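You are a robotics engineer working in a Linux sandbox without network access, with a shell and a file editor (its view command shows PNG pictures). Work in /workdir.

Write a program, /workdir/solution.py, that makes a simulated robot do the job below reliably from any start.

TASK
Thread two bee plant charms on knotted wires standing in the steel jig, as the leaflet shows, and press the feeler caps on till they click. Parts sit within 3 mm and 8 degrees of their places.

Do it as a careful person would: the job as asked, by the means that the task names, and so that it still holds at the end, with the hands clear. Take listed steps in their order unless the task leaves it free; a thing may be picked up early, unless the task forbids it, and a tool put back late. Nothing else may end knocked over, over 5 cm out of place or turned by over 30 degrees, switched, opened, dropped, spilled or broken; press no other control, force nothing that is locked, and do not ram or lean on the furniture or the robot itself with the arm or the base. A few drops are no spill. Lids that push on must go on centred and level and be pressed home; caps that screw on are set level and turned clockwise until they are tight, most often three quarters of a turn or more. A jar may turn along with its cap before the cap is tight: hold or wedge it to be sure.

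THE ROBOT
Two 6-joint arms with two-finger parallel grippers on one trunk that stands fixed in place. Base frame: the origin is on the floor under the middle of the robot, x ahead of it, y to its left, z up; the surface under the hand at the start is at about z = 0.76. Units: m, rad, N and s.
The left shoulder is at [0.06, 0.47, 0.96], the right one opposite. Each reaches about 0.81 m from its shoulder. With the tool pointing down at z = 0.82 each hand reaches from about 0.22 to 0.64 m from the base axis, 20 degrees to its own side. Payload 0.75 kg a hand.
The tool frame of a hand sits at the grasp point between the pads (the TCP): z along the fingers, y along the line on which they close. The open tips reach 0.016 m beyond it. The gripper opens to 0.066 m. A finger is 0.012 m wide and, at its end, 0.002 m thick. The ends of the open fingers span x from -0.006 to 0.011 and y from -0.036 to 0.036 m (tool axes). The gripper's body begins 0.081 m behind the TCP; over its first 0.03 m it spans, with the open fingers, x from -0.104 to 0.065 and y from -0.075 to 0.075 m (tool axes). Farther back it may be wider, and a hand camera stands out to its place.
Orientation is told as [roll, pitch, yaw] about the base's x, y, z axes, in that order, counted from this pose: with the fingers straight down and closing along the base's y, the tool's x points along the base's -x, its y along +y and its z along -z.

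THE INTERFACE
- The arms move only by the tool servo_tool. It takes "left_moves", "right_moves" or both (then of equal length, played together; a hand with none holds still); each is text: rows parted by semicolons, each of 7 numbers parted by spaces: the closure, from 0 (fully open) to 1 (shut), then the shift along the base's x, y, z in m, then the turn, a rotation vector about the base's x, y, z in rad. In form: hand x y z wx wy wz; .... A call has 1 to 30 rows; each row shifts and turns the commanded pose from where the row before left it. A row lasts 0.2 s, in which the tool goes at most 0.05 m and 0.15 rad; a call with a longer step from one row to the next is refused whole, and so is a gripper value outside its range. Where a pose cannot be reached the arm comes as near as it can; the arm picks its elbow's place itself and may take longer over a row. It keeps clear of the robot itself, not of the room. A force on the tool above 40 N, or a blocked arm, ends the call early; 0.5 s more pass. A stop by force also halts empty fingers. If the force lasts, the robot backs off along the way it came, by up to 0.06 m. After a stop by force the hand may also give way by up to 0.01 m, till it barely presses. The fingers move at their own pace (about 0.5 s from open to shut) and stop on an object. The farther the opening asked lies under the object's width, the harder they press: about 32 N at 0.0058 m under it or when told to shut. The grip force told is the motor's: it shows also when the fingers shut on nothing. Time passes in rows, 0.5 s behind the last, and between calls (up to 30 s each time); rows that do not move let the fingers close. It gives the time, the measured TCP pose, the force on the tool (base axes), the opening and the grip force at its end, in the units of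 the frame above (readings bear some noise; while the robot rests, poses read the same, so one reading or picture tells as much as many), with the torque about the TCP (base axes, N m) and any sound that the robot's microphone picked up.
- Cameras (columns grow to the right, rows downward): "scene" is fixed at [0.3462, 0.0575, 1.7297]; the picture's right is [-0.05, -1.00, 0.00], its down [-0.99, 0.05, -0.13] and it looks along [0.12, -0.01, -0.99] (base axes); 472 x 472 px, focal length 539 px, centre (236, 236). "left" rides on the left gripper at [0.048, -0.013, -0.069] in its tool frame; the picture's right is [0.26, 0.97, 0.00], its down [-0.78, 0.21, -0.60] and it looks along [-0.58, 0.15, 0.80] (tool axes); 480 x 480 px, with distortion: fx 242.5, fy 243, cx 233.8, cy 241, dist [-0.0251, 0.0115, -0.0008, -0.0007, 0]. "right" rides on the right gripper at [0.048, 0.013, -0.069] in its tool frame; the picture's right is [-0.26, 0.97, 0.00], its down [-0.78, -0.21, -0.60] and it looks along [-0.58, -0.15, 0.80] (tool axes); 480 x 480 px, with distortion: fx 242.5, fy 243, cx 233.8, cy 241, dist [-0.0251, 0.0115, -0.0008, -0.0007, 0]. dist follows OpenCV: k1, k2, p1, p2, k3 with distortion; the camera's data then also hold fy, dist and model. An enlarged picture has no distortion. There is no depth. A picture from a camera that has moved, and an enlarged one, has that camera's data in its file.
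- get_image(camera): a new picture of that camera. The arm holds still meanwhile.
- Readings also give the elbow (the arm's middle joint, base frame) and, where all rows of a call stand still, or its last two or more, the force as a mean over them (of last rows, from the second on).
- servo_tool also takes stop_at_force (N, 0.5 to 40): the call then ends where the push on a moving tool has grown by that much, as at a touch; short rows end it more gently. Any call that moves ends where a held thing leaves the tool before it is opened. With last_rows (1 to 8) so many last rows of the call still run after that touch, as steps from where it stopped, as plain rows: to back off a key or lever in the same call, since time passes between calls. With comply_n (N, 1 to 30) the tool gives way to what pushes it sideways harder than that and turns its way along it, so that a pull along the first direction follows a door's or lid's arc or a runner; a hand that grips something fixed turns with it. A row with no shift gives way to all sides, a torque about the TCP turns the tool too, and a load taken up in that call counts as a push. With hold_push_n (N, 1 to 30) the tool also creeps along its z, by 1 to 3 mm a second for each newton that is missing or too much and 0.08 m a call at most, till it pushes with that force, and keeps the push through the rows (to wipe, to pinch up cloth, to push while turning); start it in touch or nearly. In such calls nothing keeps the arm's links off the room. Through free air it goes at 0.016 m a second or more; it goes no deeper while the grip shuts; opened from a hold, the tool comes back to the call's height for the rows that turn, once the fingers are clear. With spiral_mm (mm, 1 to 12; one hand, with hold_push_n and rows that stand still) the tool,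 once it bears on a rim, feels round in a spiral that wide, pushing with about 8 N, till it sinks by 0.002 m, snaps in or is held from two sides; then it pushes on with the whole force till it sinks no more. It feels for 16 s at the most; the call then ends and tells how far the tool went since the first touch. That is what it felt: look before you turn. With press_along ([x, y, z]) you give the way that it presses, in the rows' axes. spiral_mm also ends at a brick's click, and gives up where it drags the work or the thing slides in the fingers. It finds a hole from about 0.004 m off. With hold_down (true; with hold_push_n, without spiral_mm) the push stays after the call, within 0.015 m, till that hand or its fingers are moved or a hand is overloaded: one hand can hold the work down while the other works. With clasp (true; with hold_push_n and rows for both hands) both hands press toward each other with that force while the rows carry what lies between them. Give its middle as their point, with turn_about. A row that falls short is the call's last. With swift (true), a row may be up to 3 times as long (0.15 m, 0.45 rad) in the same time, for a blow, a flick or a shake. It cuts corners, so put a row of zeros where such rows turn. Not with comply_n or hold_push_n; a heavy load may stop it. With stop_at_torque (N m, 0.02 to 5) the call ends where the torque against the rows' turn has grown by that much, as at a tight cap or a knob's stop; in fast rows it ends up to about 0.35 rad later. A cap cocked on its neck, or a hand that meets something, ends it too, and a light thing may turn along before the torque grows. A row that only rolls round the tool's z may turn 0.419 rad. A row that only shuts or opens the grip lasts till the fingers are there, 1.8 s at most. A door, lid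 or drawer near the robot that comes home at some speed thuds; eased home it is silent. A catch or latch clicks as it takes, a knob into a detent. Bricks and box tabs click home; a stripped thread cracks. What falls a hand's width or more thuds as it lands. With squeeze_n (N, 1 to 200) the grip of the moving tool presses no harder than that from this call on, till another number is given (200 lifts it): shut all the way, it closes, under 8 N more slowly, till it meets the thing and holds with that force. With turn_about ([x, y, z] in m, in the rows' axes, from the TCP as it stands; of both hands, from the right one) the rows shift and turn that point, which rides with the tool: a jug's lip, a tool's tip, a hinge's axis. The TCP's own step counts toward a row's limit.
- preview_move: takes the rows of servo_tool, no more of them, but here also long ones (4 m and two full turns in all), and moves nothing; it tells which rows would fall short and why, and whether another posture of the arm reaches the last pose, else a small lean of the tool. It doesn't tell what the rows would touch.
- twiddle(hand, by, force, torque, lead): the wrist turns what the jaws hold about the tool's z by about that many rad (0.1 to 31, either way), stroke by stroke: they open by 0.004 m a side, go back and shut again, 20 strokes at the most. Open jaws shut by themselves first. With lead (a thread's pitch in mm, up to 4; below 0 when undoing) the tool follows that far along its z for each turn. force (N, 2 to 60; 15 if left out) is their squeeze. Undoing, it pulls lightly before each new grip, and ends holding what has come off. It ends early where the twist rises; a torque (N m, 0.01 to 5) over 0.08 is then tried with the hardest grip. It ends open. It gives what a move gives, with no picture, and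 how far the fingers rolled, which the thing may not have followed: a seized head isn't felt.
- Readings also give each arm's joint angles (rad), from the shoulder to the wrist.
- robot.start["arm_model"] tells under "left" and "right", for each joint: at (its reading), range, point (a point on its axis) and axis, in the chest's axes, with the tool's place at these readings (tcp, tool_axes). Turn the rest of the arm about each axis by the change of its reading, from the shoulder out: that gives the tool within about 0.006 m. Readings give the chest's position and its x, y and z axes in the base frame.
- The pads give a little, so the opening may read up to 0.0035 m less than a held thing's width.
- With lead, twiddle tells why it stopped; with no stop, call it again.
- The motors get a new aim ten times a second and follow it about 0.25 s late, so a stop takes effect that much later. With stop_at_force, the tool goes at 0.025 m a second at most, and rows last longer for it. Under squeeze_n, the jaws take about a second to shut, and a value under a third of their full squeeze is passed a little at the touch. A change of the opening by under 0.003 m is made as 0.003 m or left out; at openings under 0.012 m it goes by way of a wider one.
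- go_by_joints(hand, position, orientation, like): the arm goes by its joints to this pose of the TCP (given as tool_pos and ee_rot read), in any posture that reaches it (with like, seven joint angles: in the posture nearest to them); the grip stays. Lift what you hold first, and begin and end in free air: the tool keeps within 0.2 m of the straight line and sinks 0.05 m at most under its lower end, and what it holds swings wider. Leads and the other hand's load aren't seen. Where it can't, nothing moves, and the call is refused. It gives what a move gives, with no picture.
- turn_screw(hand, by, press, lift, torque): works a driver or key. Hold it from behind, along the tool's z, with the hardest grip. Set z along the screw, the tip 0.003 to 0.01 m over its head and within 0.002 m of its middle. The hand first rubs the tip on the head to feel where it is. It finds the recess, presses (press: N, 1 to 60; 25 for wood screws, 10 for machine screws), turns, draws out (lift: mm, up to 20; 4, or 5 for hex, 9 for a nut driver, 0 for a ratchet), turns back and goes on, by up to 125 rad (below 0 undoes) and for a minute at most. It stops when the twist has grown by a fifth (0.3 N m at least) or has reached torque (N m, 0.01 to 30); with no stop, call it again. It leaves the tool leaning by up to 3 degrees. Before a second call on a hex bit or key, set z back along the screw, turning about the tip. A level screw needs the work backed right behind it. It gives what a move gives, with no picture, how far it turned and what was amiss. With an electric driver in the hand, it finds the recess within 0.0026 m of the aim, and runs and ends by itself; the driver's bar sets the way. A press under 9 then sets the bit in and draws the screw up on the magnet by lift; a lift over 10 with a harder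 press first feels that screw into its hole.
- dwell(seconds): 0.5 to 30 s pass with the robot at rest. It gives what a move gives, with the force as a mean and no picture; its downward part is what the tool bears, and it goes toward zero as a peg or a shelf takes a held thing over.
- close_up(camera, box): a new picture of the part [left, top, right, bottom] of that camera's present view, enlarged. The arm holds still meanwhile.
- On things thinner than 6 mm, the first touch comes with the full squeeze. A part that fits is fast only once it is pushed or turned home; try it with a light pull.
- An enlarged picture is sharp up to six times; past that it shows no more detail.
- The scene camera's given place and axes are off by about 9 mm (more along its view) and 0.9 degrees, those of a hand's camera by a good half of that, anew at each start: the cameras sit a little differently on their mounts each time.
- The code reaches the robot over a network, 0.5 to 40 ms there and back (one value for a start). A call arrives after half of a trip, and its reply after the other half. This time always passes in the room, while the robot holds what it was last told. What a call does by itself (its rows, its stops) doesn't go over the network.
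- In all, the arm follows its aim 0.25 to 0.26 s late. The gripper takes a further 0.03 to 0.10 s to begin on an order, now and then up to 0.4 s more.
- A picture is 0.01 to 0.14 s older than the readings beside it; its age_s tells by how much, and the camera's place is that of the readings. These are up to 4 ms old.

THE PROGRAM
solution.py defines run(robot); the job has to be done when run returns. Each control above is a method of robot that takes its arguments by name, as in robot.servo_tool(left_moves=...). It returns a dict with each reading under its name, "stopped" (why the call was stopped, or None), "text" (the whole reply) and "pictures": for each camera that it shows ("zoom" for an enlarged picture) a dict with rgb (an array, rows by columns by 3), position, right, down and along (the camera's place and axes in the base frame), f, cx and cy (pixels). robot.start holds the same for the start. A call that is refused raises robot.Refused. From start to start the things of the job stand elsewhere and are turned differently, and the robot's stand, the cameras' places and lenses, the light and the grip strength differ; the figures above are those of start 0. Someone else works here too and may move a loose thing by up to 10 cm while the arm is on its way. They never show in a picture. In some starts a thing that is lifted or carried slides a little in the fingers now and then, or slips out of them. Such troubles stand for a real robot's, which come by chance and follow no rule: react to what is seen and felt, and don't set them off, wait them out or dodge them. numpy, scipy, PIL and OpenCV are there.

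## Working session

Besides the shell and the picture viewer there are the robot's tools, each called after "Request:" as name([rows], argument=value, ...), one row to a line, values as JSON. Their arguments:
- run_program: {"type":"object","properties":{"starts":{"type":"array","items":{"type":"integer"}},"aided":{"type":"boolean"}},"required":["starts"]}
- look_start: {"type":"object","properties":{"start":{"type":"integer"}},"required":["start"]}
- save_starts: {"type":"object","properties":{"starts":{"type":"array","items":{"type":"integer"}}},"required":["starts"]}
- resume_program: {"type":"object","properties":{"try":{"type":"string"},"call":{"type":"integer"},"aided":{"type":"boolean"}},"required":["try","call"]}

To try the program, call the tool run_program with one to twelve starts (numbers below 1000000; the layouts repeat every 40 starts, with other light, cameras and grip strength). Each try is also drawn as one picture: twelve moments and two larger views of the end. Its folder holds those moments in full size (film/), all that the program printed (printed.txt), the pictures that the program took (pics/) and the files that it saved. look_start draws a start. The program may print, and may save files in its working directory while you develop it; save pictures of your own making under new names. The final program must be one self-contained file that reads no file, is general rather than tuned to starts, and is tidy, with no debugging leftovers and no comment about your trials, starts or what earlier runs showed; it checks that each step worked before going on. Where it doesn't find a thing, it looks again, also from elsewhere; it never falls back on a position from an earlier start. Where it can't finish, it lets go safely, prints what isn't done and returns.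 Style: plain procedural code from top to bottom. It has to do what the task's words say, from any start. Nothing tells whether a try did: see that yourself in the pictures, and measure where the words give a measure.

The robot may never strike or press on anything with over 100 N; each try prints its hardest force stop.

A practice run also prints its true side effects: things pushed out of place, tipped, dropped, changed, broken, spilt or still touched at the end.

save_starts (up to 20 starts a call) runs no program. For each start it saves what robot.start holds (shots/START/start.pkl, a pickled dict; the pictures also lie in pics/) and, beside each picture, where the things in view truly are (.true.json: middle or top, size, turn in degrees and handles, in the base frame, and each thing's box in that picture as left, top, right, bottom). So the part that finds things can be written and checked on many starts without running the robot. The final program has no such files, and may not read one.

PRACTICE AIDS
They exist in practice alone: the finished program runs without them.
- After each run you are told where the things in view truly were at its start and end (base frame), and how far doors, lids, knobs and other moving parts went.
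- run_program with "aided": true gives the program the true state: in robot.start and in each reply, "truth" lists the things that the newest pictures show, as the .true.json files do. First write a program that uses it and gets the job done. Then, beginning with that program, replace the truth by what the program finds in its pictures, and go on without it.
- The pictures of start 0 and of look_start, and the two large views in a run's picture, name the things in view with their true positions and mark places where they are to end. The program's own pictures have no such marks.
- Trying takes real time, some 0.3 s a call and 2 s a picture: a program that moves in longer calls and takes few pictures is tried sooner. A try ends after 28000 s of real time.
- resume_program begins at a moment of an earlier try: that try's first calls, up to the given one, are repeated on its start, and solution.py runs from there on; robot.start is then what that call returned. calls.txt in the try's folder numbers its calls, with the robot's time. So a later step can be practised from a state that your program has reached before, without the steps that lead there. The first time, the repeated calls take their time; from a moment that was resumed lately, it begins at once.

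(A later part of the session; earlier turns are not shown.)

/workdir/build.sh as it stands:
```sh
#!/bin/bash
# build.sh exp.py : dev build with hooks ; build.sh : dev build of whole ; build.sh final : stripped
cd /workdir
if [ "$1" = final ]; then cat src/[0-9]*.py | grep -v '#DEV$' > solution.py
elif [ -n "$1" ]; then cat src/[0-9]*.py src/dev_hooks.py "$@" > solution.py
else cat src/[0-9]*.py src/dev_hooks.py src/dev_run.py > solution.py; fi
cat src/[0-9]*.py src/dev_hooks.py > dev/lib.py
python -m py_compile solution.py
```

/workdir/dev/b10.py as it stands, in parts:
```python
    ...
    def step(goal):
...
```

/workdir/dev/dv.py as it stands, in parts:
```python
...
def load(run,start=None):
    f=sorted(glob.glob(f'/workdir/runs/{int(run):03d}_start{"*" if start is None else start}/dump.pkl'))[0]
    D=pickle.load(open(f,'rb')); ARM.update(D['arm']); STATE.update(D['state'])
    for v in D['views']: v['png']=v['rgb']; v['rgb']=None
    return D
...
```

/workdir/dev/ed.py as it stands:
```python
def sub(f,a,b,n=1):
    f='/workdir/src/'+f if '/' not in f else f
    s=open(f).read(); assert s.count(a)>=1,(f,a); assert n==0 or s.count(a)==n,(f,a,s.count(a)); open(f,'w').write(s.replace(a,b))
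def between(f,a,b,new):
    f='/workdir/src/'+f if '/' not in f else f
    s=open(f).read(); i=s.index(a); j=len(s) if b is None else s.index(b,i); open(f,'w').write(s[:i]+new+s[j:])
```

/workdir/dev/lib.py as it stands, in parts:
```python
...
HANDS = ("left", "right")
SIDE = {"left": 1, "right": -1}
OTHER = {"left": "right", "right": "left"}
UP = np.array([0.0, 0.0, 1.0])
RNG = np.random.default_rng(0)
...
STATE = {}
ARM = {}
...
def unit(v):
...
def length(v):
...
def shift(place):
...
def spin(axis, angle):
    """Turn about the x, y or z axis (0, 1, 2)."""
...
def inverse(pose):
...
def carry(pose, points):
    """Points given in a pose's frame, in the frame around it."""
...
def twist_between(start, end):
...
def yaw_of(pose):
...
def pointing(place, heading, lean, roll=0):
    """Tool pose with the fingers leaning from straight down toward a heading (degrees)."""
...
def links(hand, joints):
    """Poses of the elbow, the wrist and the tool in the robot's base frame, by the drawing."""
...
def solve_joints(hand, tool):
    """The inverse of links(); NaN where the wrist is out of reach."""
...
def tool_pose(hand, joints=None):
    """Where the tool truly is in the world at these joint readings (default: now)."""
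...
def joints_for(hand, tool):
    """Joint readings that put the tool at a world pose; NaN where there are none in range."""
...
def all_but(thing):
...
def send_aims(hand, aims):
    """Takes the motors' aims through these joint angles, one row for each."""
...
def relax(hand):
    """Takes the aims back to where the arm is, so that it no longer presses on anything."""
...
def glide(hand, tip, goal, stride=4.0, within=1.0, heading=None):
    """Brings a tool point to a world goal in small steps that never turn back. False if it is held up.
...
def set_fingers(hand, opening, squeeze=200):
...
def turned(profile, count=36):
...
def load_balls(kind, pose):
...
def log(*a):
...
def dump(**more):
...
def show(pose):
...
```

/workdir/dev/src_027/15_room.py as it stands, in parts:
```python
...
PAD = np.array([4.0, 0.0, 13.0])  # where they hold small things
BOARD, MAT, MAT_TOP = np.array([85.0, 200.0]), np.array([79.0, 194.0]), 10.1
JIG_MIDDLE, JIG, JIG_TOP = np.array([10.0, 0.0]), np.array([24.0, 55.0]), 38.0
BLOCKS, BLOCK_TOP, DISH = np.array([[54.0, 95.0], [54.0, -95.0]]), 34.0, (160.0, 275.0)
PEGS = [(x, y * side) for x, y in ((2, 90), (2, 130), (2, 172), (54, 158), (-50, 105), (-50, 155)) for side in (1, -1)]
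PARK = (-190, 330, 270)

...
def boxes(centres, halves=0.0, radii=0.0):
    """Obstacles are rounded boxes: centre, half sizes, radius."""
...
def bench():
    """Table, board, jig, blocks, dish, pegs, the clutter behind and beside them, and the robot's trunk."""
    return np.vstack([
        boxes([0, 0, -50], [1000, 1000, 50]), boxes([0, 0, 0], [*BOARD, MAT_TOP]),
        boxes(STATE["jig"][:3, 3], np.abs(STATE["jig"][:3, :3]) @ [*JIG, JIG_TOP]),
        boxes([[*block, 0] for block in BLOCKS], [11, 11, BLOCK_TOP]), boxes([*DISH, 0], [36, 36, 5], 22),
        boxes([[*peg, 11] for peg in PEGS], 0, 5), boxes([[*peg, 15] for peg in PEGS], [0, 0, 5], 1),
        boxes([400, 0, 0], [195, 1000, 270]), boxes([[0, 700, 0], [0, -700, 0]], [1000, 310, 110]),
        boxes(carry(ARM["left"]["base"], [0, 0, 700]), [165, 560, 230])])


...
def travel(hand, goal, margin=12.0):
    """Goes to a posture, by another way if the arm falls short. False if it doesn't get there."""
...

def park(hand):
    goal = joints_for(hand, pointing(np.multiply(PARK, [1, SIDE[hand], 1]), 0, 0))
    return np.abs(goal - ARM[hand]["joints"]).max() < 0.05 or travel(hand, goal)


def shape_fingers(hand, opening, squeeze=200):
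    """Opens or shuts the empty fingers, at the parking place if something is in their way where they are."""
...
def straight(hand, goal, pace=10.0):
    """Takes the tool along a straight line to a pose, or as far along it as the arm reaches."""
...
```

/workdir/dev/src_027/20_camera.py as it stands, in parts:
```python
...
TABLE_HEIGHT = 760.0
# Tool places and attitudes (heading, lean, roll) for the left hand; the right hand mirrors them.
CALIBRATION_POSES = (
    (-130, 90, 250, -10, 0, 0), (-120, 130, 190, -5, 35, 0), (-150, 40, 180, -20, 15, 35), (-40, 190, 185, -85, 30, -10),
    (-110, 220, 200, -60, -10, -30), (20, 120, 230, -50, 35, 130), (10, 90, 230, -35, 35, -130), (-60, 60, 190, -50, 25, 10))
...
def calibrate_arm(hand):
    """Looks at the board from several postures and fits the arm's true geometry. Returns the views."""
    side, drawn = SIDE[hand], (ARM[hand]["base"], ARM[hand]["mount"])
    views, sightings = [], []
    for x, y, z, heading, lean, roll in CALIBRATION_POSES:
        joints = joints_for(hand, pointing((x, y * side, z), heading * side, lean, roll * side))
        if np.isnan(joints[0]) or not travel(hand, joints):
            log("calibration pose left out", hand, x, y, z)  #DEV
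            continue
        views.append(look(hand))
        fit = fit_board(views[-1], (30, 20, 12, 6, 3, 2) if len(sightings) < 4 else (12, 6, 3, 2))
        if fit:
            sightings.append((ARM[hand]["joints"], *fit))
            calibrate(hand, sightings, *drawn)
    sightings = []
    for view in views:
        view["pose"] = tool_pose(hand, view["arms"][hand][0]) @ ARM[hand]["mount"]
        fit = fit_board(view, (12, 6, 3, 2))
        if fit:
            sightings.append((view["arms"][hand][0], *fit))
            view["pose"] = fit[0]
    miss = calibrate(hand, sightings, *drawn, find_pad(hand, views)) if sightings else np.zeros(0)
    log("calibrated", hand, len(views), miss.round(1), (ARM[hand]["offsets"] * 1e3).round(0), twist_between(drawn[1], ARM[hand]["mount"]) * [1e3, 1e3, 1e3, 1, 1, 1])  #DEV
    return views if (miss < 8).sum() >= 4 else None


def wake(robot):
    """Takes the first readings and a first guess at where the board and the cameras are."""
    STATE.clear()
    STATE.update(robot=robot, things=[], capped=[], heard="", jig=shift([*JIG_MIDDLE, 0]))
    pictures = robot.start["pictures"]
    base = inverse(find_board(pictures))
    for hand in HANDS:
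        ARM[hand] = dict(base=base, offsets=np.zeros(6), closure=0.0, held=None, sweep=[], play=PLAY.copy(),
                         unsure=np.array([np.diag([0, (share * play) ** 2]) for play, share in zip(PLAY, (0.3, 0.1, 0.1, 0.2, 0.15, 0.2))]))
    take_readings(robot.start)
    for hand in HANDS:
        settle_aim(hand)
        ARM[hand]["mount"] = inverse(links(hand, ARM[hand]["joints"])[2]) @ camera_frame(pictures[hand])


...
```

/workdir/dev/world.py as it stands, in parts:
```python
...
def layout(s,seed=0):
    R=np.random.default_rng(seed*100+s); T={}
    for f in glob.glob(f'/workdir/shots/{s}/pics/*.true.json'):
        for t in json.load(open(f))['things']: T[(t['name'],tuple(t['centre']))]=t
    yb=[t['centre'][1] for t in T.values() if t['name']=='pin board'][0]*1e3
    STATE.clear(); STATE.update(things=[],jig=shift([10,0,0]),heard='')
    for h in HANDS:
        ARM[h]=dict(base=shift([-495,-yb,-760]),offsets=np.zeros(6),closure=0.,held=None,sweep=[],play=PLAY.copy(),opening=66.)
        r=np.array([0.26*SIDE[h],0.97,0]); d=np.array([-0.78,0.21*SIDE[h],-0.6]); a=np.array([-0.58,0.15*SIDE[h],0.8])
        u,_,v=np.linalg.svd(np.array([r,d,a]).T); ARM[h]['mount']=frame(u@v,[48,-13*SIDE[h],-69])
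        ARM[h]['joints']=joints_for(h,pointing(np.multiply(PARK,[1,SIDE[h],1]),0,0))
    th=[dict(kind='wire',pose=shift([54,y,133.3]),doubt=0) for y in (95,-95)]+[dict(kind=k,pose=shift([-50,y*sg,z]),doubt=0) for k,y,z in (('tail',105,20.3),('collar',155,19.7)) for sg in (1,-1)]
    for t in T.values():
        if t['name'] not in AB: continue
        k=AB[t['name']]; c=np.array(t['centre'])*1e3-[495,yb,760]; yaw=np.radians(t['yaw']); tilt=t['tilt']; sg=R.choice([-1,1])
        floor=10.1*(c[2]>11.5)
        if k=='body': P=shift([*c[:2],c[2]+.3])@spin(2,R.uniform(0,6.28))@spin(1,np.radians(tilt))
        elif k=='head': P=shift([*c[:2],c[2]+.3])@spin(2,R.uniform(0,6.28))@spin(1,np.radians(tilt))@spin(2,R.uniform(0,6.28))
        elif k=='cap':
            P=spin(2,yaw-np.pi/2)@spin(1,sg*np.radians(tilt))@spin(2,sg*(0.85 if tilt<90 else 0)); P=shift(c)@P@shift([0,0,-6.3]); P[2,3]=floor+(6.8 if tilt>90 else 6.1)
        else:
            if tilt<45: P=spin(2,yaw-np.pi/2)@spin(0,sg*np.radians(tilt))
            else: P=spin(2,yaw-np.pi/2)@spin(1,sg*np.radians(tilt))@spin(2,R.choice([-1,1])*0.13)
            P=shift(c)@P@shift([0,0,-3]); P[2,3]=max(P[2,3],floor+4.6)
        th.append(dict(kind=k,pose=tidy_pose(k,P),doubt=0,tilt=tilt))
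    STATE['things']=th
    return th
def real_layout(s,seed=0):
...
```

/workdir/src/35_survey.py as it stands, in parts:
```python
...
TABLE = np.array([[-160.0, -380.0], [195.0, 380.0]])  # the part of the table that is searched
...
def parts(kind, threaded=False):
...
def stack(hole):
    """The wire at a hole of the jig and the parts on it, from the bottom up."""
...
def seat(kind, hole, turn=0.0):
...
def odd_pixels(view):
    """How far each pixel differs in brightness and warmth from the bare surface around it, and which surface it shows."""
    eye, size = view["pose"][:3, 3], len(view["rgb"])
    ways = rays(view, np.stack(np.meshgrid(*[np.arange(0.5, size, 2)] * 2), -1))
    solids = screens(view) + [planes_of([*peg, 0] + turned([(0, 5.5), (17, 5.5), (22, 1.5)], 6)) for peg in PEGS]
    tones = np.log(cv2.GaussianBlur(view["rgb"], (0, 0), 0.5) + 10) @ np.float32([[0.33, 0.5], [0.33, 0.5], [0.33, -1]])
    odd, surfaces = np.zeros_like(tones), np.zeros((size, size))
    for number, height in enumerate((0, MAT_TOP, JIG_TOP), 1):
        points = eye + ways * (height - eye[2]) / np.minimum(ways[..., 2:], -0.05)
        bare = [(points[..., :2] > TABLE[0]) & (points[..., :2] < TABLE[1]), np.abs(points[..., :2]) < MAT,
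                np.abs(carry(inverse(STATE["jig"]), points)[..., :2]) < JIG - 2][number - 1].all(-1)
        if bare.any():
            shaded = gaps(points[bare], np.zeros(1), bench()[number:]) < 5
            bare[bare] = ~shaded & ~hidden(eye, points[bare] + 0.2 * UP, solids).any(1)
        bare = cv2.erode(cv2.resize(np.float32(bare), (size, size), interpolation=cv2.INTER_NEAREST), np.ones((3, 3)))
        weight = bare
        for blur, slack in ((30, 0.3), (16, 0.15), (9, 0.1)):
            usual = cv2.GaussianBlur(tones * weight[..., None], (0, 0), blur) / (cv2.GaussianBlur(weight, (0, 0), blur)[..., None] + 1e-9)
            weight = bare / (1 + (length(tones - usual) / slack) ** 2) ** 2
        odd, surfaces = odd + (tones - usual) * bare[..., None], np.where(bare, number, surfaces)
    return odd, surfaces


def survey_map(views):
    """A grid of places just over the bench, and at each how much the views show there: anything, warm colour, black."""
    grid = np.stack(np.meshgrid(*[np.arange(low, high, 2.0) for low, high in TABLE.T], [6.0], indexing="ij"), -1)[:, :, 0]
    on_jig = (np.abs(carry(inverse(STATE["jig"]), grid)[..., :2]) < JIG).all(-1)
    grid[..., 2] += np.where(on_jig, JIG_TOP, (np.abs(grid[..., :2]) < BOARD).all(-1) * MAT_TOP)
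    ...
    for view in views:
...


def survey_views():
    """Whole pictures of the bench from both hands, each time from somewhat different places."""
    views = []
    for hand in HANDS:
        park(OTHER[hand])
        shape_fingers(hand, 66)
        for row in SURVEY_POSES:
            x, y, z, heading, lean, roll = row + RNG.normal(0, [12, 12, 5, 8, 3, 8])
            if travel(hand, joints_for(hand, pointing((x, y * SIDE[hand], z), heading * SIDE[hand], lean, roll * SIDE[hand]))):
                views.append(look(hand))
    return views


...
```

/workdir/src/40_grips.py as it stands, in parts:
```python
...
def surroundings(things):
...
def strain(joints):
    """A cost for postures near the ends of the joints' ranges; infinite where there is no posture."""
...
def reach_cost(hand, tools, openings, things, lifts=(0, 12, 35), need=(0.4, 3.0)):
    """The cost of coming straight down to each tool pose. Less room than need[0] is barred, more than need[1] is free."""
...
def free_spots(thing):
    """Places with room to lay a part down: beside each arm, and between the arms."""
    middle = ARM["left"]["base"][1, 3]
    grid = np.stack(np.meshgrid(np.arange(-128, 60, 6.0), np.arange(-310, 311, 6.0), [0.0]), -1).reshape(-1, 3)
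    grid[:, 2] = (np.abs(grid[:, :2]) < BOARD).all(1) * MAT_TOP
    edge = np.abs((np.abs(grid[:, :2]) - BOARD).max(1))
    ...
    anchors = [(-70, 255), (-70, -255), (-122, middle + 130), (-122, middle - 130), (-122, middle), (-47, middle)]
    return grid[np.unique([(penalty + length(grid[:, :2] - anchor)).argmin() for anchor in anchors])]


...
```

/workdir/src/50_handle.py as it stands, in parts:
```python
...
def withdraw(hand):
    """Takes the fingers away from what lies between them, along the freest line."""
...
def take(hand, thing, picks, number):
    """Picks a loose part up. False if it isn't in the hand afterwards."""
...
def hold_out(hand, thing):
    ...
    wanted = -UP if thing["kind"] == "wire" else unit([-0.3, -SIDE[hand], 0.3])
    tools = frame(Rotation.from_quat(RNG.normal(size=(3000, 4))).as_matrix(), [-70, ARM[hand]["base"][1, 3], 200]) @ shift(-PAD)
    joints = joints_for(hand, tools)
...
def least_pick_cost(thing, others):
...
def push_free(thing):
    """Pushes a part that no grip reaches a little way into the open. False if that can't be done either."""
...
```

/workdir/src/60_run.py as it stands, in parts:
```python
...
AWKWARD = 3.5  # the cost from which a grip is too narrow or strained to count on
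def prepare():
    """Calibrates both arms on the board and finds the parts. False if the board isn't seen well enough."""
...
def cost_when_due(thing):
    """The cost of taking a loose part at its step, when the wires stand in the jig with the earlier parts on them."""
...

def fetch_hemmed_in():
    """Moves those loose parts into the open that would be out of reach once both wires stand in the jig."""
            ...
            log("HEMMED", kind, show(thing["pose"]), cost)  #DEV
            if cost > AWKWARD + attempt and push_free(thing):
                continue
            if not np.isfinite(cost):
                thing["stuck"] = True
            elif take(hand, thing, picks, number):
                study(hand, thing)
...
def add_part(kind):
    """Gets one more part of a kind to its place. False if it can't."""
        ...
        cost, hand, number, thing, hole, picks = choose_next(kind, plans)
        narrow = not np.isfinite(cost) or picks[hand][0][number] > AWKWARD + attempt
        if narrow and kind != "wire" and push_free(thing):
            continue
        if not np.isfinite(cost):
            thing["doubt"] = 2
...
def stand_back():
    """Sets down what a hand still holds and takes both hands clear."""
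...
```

```bash
cd /workdir; cp -r src dev/src_028pre; cat > src/52_board.py <<'E'
# ---------------------------------------------------------------- sliding the board away from parts at its rim

SLIDE = 28.0  # the board stays within this distance of where it was found


def on_table(thing):
    return (np.abs(thing["pose"][:2, 3]) > BOARD).any()


def rim_gap(kind, pose):
    """How far a part on the table is from the board's rim."""
    balls = load_balls(kind, pose)
    return ((np.abs(balls[:, :2]) - BOARD).max(1) - balls[:, 3]).min()


def shift_world(change):
    """Notes that all but the board and its load has moved, as seen from the board. Its rim shoves parts that it meets."""
    STATE["table"] = change @ STATE["table"]
    for hand in HANDS:
        ARM[hand]["base"] = change @ ARM[hand]["base"]
    for thing in STATE["things"]:
        pose, shoved = thing["pose"].copy(), 0
        if on_table(thing):
            back, least = unit(pose[:3, 3] - carry(change, pose[:3, 3])), min(rim_gap(thing["kind"], pose), 0)
            pose = change @ pose
            while rim_gap(thing["kind"], pose) < least - 1 and shoved < 2 * SLIDE:
                pose, shoved = shift(back) @ pose, shoved + 1
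        thing.update(pose=pose, shoved=shoved)


def level_change(start, end):
    """The level motion that takes one pose to another."""
    turn = spin(2, twist_between(start, end)[2])
    return shift((end[:3, 3] - carry(turn, start[:3, 3])) * [1, 1, 0]) @ turn


def block_grip(way, side):
    """The best hold on one of the board's blocks for drawing it along a way, on a given side if possible: cost, hand, tool pose."""
    x, y, heading, lean, roll, block = (column.ravel() for column in np.meshgrid(
        [-6, -3, 0], [-6, 0, 6], [0, 90, -90], np.arange(0, 61, 10), [0, 180], [0, 1]))
    usable = np.where(heading == 0, y == 0, x == 0)
    places = np.c_[BLOCKS[block] + np.c_[x, y], np.full(len(x), BLOCK_TOP - 10)]
    tools = (pointing(places, heading, lean, roll) @ shift(-PAD))[usable]
    options = []
    for hand in HANDS:
        costs = reach_cost(hand, tools, np.full(len(tools), 34), surroundings(STATE["things"]), (0, 12, 35), (1.5, 5))
        costs += strain(joints_for(hand, shift(way) @ tools)) + (tools[:, 1, 3] * side < 0)
        options.append((costs.min(), hand, tools[costs.argmin()]))
    return min(options, key=lambda option: option[0])


def drag(hand, way):
    """Draws what the fingers hold slowly along a way, with no more than a moderate force."""
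    arm, goal = ARM[hand], tool_pose(hand)[:3, 3] + way
    for _ in range(25):
        left = goal - tool_pose(hand)[:3, 3]
        log("   drag", left, round(np.degrees(yaw_of(tool_pose(hand))), 1), STATE["reply"][hand + "_force"], STATE["reply"][hand + "_torque"], arm["opening"])  #DEV
        if left @ unit(way) < 2 or length(STATE["reply"][hand + "_force"]) > 32:
            break
        aim = solve_joints(hand, shift(4 * unit(left) @ arm["base"][:3, :3]) @ links(hand, arm["aim"])[2])
        if np.isnan(aim).any() or not send_aims(hand, np.linspace(arm["aim"], aim, 5)[1:]):
            break
    relax(hand)


def slide_board(way, side):
    """Slides the board along a way by one of its blocks and finds it anew. False if no hand gets there."""
    cost, hand, tool = block_grip(way, side)
    log("SLIDE", way, hand, round(cost, 1), carry(tool, PAD), "tool z", tool[:3, 2], "x", tool[:3, 0])  #DEV
    if not np.isfinite(cost):
        return False
    park(OTHER[hand])
    shape_fingers(hand, 34)
    if not travel(hand, joints_for(hand, shift(35 * UP) @ tool)):
        return False
    straight(hand, shift(18 * UP) @ tool)
    glide(hand, PAD, carry(tool, PAD), 4, 1.5, -UP)
    set_fingers(hand, 0)
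    before, joints, bases = tool_pose(hand), ARM[hand]["joints"], {each: ARM[each]["base"] for each in HANDS}
    things, table = STATE["things"], STATE["table"]
    log("  block", carry(before, PAD), ARM[hand]["opening"])  #DEV
    if 18 < ARM[hand]["opening"] < 25:
        drag(hand, way)
    STATE["things"] = [dict(thing) for thing in things]
    shift_world(level_change(tool_pose(hand), before))
    log("  provisional", show(inverse(STATE["table"])))  #DEV
    set_fingers(hand, 36)
    withdraw(hand)
    calibrate_arms()
    change = level_change(before, tool_pose(hand, joints))
    STATE.update(things=things, table=table)
    for each in HANDS:
        ARM[each]["base"] = inverse(change) @ ARM[each]["base"]
    shift_world(change)
    log("  slid", show(inverse(STATE["table"])), [(thing["kind"], thing["shoved"]) for thing in things if thing["shoved"]])  #DEV
    for thing in things:
        thing["doubt"] = max(thing["doubt"], 2 + 3 * on_table(thing) + 5 * (thing["shoved"] > 0)) * ("hole" not in thing)
    return True


E
cd dev; python - <<'E'
from ed import *
sub('52_board.py','''    before, joints, bases = tool_pose(hand), ARM[hand]["joints"], {each: ARM[each]["base"] for each in HANDS}
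    things, table = STATE["things"], STATE["table"]
''','''    before, joints, things, table = tool_pose(hand), ARM[hand]["joints"], STATE["things"], STATE["table"]
''')
sub('15_room.py','''boxes([*DISH, 0], [36, 36, 5], 22),''','''boxes(carry(STATE["table"], [*DISH, 0]), [36, 36, 5], 22),''')
sub('15_room.py','''        boxes([400, 0, 0], [195, 1000, 270]), boxes([[0, 700, 0], [0, -700, 0]], [1000, 310, 110]),
''','''        boxes(carry(STATE["table"], [[400, y, 0] for y in range(-800, 801, 200)]), [195, 110, 270]),
        boxes(carry(STATE["table"], [[x, y, 0] for x in range(-400, 201, 200) for y in (700, -700)]), [110, 310, 110]),
''')
sub('15_room.py','''    goal = joints_for(hand, pointing(np.multiply(PARK, [1, SIDE[hand], 1]), 0, 0))
''','''    goal = posture(hand, *PARK)
''')
sub('15_room.py','''def park(hand):''','''def posture(hand, x, y, z, heading, lean, roll):
    """Joint readings for a tool place and attitude over the table, told for the left hand; the right one mirrors them."""
    return joints_for(hand, STATE["table"] @ pointing((x, y * SIDE[hand], z), heading * SIDE[hand], lean, roll * SIDE[hand]))


def park(hand):''')
sub('15_room.py','PARK = (-190, 330, 270)','PARK = (-190, 330, 270, 0, 0, 0)')
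sub('20_camera.py','''# Tool places and attitudes (heading, lean, roll) for the left hand; the right hand mirrors them.
''','')
sub('20_camera.py','''    side, drawn = SIDE[hand], (ARM[hand]["base"], ARM[hand]["mount"])
    views, sightings = [], []
    for x, y, z, heading, lean, roll in CALIBRATION_POSES:
        joints = joints_for(hand, pointing((x, y * side, z), heading * side, lean, roll * side))
        if np.isnan(joints[0]) or not travel(hand, joints):
            log("calibration pose left out", hand, x, y, z)  #DEV
            continue
''','''    drawn, views, sightings = (ARM[hand]["base"], ARM[hand]["mount"]), [], []
    shape_fingers(hand, 66)
    for row in CALIBRATION_POSES:
        if not travel(hand, posture(hand, *row)):
            log("calibration pose left out", hand, row)  #DEV
            continue
''')
sub('20_camera.py','''def wake(robot):''','''def calibrate_arms():
    """Calibrates both arms on the board. Returns their views, or None if it isn't seen well enough."""
    views = []
    for hand in HANDS:
        park(OTHER[hand])
        views.append(calibrate_arm(hand) or calibrate_arm(hand))
    return views[0] + views[1] if all(views) else None


def wake(robot):''')
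sub('20_camera.py','jig=shift([*JIG_MIDDLE, 0]))','jig=shift([*JIG_MIDDLE, 0]), table=np.eye(4))')
sub('60_run.py','''    views = []
    for hand in HANDS:
        park(OTHER[hand])
        seen = calibrate_arm(hand) or calibrate_arm(hand)
        if not seen:
            return False
        views += seen
''','''    views = calibrate_arms()
    if not views:
        return False
''')
sub('35_survey.py','''        bare = [(points[..., :2] > TABLE[0]) & (points[..., :2] < TABLE[1]), np.abs(points[..., :2]) < MAT,
''','''        bare = [np.abs(carry(inverse(STATE["table"]), points)[..., :2] - TABLE.mean(0)) < np.ptp(TABLE, axis=0) / 2, np.abs(points[..., :2]) < MAT,
''')
sub('35_survey.py','''    on_jig = (np.abs''','''    grid = carry(STATE["table"], grid)
    on_jig = (np.abs''')
sub('35_survey.py','''            x, y, z, heading, lean, roll = row + RNG.normal(0, [12, 12, 5, 8, 3, 8])
            if travel(hand, joints_for(hand, pointing((x, y * SIDE[hand], z), heading * SIDE[hand], lean, roll * SIDE[hand]))):
''','''            if travel(hand, posture(hand, *RNG.normal(row, [12, 12, 5, 8, 3, 8]))):
''')
sub('40_grips.py','''    middle = ARM["left"]["base"][1, 3]
    grid = np.stack(np.meshgrid(np.arange(-128, 60, 6.0), np.arange(-310, 311, 6.0), [0.0]), -1).reshape(-1, 3)
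''','''    middle = (inverse(STATE["table"]) @ ARM["left"]["base"])[1, 3]
    places = np.stack(np.meshgrid(np.arange(-128, 60, 6.0), np.arange(-310, 311, 6.0), [0.0]), -1).reshape(-1, 3)
    grid = carry(STATE["table"], places)
''')
sub('40_grips.py','length(grid[:, :2] - anchor)','length(places[:, :2] - anchor)')
sub('50_handle.py','''[-70, ARM[hand]["base"][1, 3], 200])''','''carry(ARM[hand]["base"], [425, 0, 960]))''')
sub('60_run.py','''def fetch_hemmed_in():''','''def outlook(thing):
    """The least cost of taking a loose part now, when the first wire has gone to the jig, or at its own step."""
    stages = [all_but(thing)]
    for wire in parts("wire") if len(parts("wire")) == 2 else ():
        stages += [[other for other in stages[0] if other is not wire] + [dict(kind="wire", pose=seat("wire", hole))] for hole in (0, 1)]
    return min([cost_when_due(thing)] + [least_pick_cost(thing, others) for others in stages])


def slide_cost(thing, way):
    """The outlook for a part after the board has slid along a way, with a surcharge for what its rim would shove."""
    things = STATE["things"]
    copies = STATE["things"] = [dict(other) for other in things]
    shift_world(shift(-way))
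    (copy,) = (copy for copy, other in zip(copies, things) if other is thing)
    cost = min(outlook(copy), 7) - 0.12 * min(rim_gap(copy["kind"], copy["pose"]), 20)
    cost += sum(other["shoved"] * (0.06 if other["kind"] == "body" else 0.02) for other in copies)
    STATE["things"] = []
    shift_world(shift(way))
    STATE["things"] = things
    return cost


def slide_away(thing):
    """Slides the board if that makes a part on the table much easier to take. True if it has."""
    if not on_table(thing) or rim_gap(thing["kind"], thing["pose"]) > 20:
        return False
    ways = np.vstack([np.zeros(3), carry(STATE["table"], np.vstack([np.zeros(3), turned([(0, SLIDE)], 8)]))])
    costs = [slide_cost(thing, way) + 1.2 * (length(way) > 0) for way in ways]
    log("slides", thing["kind"], np.round(costs, 1))  #DEV
    return np.argmin(costs) > 0 and slide_board(ways[np.argmin(costs)], thing["pose"][1, 3])


def fetch_hemmed_in():''')
sub('60_run.py','''            if cost > AWKWARD + attempt and push_free(thing):
                continue
            if not np.isfinite(cost):
                thing["stuck"] = True
''','''            if cost > AWKWARD + attempt and slide_away(thing):
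                continue
            later = cost > AWKWARD and outlook(thing) < min(cost - 1, AWKWARD + 2)
            if not later and cost > AWKWARD + 2 + attempt and push_free(thing):
                continue
            if later or not np.isfinite(cost):
                thing["stuck"] = True
''')
sub('60_run.py','''        narrow = not np.isfinite(cost) or picks[hand][0][number] > AWKWARD + attempt
        if narrow and kind != "wire" and push_free(thing):
            continue
''','''        excess = (picks[hand][0][number] if np.isfinite(cost) else cost) - AWKWARD - attempt
        if kind != "wire" and ((excess > 0 and slide_away(thing)) or (excess > 2 and push_free(thing))):
            continue
''')
E
sed -i "s/jig=shift(\[10,0,0\]),heard='')/jig=shift([10,0,0]),heard='',table=np.eye(4),capped=[])/; s/ARM\[h\]\['joints'\]=joints_for(h,pointing(np.multiply(PARK,\[1,SIDE\[h\],1\]),0,0))/ARM[h]['joints']=posture(h,*PARK)/" world.py
sed -i "s/ARM.update(D\['arm'\]); STATE.update(D\['state'\])/ARM.update(D['arm']); STATE['table']=np.eye(4); STATE.update(D['state'])/" dv.py
cd ..; ./build.sh; cd dev; cat > p6.py <<'E'
from world import *
import sys,time
for s in eval(sys.argv[1]):
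    th=real_layout(s)
    for thing in th[6:]:
        c=cost_when_due(thing)
        if c<=AWKWARD: continue
        P=thing['pose']; t0=time.time()
        now=least_pick_cost(thing,all_but(thing))
        out='%2d %-5s %s tilt %3.0f yb %3.0f due %.1f now %.1f gap %.0f'%(s,thing['kind'],P[:3,3].round(),np.degrees(np.arccos(P[2,2])),-ARM['left']['base'][1,3],c,now,rim_gap(thing['kind'],P))
        if now>AWKWARD and on_table(thing):
            ways=np.vstack([np.zeros(3),turned([(0,SLIDE)],8)])
            costs=np.array([slide_cost(thing,w)+1.2*(length(w)>0) for w in ways]); w=ways[costs.argmin()]
            g=block_grip(w,P[1,3])
            out+=' %s way %s grip %.1f %s %s z %s x %s (%.0fs)'%(costs.round(1),w.round(),g[0],g[1],carry(g[2],PAD).round(),g[2][:3,2].round(1),g[2][:3,0].round(1),time.time()-t0)
        print(out,flush=True)
E
(timeout 550 python p6.py "[0,1,2,6,7,8]" > o1.txt 2>&1 &  timeout 550 python p6.py "[9,11,12,16,18]" > o2.txt 2>&1; wait); cat o1.txt o2.txt
```

```text
 0 wings [93. 49.  7.] tilt 108 yb  50 due inf now inf gap -4 [7.5 9.3 9.5 9.4 1.7 0.8 2.1 9.6 9.9] way [-28.   0.   0.] grip 0.1 left [54. 89. 24.] z [ 0.  -0.6 -0.8] x [-0.   0.8 -0.6] (19s)
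 1 cap   [ 94. 130.   6.] tilt  87 yb -50 due inf now inf gap -1 [7.1 8.9 9.3 9.2 2.9 2.4 2.2 8.3 8.9] way [-20. -20.   0.] grip 0.7 left [48. 95. 24.] z [ 0.6  0.  -0.8] x [-0.8  0.  -0.6] (8s)
 2 wings [-94. -14.   5.] tilt 111 yb -50 due 4.5 now 4.5 gap 1 [4.5 3.7 3.6 5.7 9.2 9.9 9.2 5.7 3.6] way [20. 20.  0.] grip 0.1 right [ 48. -95.  24.] z [ 0.5  0.  -0.9] x [-0.9  0.  -0.5] (58s)
 6 wings [ 93. 133.   5.] tilt  90 yb -50 due inf now inf gap 0 [7.  8.8 8.8 8.2 3.  3.6 3.  8.2 8.8] way [-20.  20.   0.] grip 0.5 left [48. 95. 24.] z [ 0.5  0.  -0.9] x [-0.9  0.  -0.5] (18s)
 6 wings [-92.  26.   7.] tilt 110 yb -50 due inf now inf gap -4 [7.5 1.3 1.8 8.7 9.3 9.8 9.3 8.7 1.8] way [28.  0.  0.] grip 1.0 left [48. 95. 24.] z [ 0.6  0.  -0.8] x [-0.8  0.  -0.6] (45s)
 7 wings [  95. -160.    6.] tilt 100 yb  50 due inf now inf gap -9 [8.1 9.8 9.9 9.3 7.6 7.2 7.6 9.3 9.9] way [-28.   0.   0.] grip 0.5 right [ 48. -95.  24.] z [ 0.6  0.  -0.8] x [-0.8  0.  -0.6] (6s)
 8 body  [98. 64.  7.] tilt  95 yb -50 due inf now inf gap 2 [ 6.8  9.8 10.   8.3  3.2  2.9  1.8  8.   9.7] way [-20. -20.   0.] grip 0.7 left [48. 95. 24.] z [ 0.6  0.  -0.8] x [-0.8  0.  -0.6] (14s)
 9 head  [ 69. -15.  16.] tilt   1 yb  50 due inf now 2.1 gap -22
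 9 cap   [  94. -148.    6.] tilt  81 yb  50 due inf now inf gap 4 [6.6 8.7 8.7 7.8 1.2 1.  2.4 9.1 9.9] way [-28.   0.   0.] grip 0.5 right [ 48. -95.  24.] z [ 0.6  0.  -0.8] x [-0.8  0.  -0.6] (13s)
11 wings [ 76. -23.  15.] tilt   2 yb  50 due inf now 6.7 gap -19
12 wings [78. 25. 15.] tilt  18 yb -50 due inf now inf gap -30
16 wings [ 93. -39.   6.] tilt 110 yb -50 due inf now inf gap -1 [7.2 8.9 9.4 8.8 6.  7.  6.  8.4 9. ] way [-20.  20.   0.] grip 0.1 right [  54. -101.   24.] z [ 0.   0.5 -0.9] x [-0.  -0.9 -0.5] (7s)
18 cap   [ 96. 130.   6.] tilt  83 yb -50 due inf now inf gap -5 [ 7.6 10.2  9.4  8.8  3.5  2.8  3.4  8.9 10. ] way [-28.   0.   0.] grip 0.5 left [48. 95. 24.] z [ 0.6  0.  -0.8] x [-0.8  0.  -0.6] (9s)
```

```bash
cd /workdir/dev; python - <<'E'
from ed import *
sub('60_run.py','''    """Slides the board if that makes a part on the table much easier to take. True if it has."""
    if not on_table(thing) or rim_gap(thing["kind"], thing["pose"]) > 20:
''','''    """Slides the board if that makes a part on it or beside it much easier to take. True if it has."""
    if rim_gap(thing["kind"], thing["pose"]) > 20:
''')
E
cat > exp_slide.py <<'E'

def run(robot):
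    wake(robot)
    try:
        if prepare():
            for k in range(2):
                log("=====", "wire", k)
                if not fetch_hemmed_in(): break
                if k == 0 and any(t.get("hemmed") for t in STATE["things"]):
                    add_part("wire")
                else:
                    break
            for t in STATE["things"]:
                if t["kind"] in ("body", "wings", "head", "cap"): log("END", t["kind"], show(t["pose"]), round(cost_when_due(t), 1))
        stand_back()
    except Exception:
        import traceback; log(traceback.format_exc()); raise
    finally:
        dump()
E
cd ..; ./build.sh dev/exp_slide.py && python dev/lint.py | tail -5
```

```text
unused ['make_grips', 'make_shape', 'run']
```

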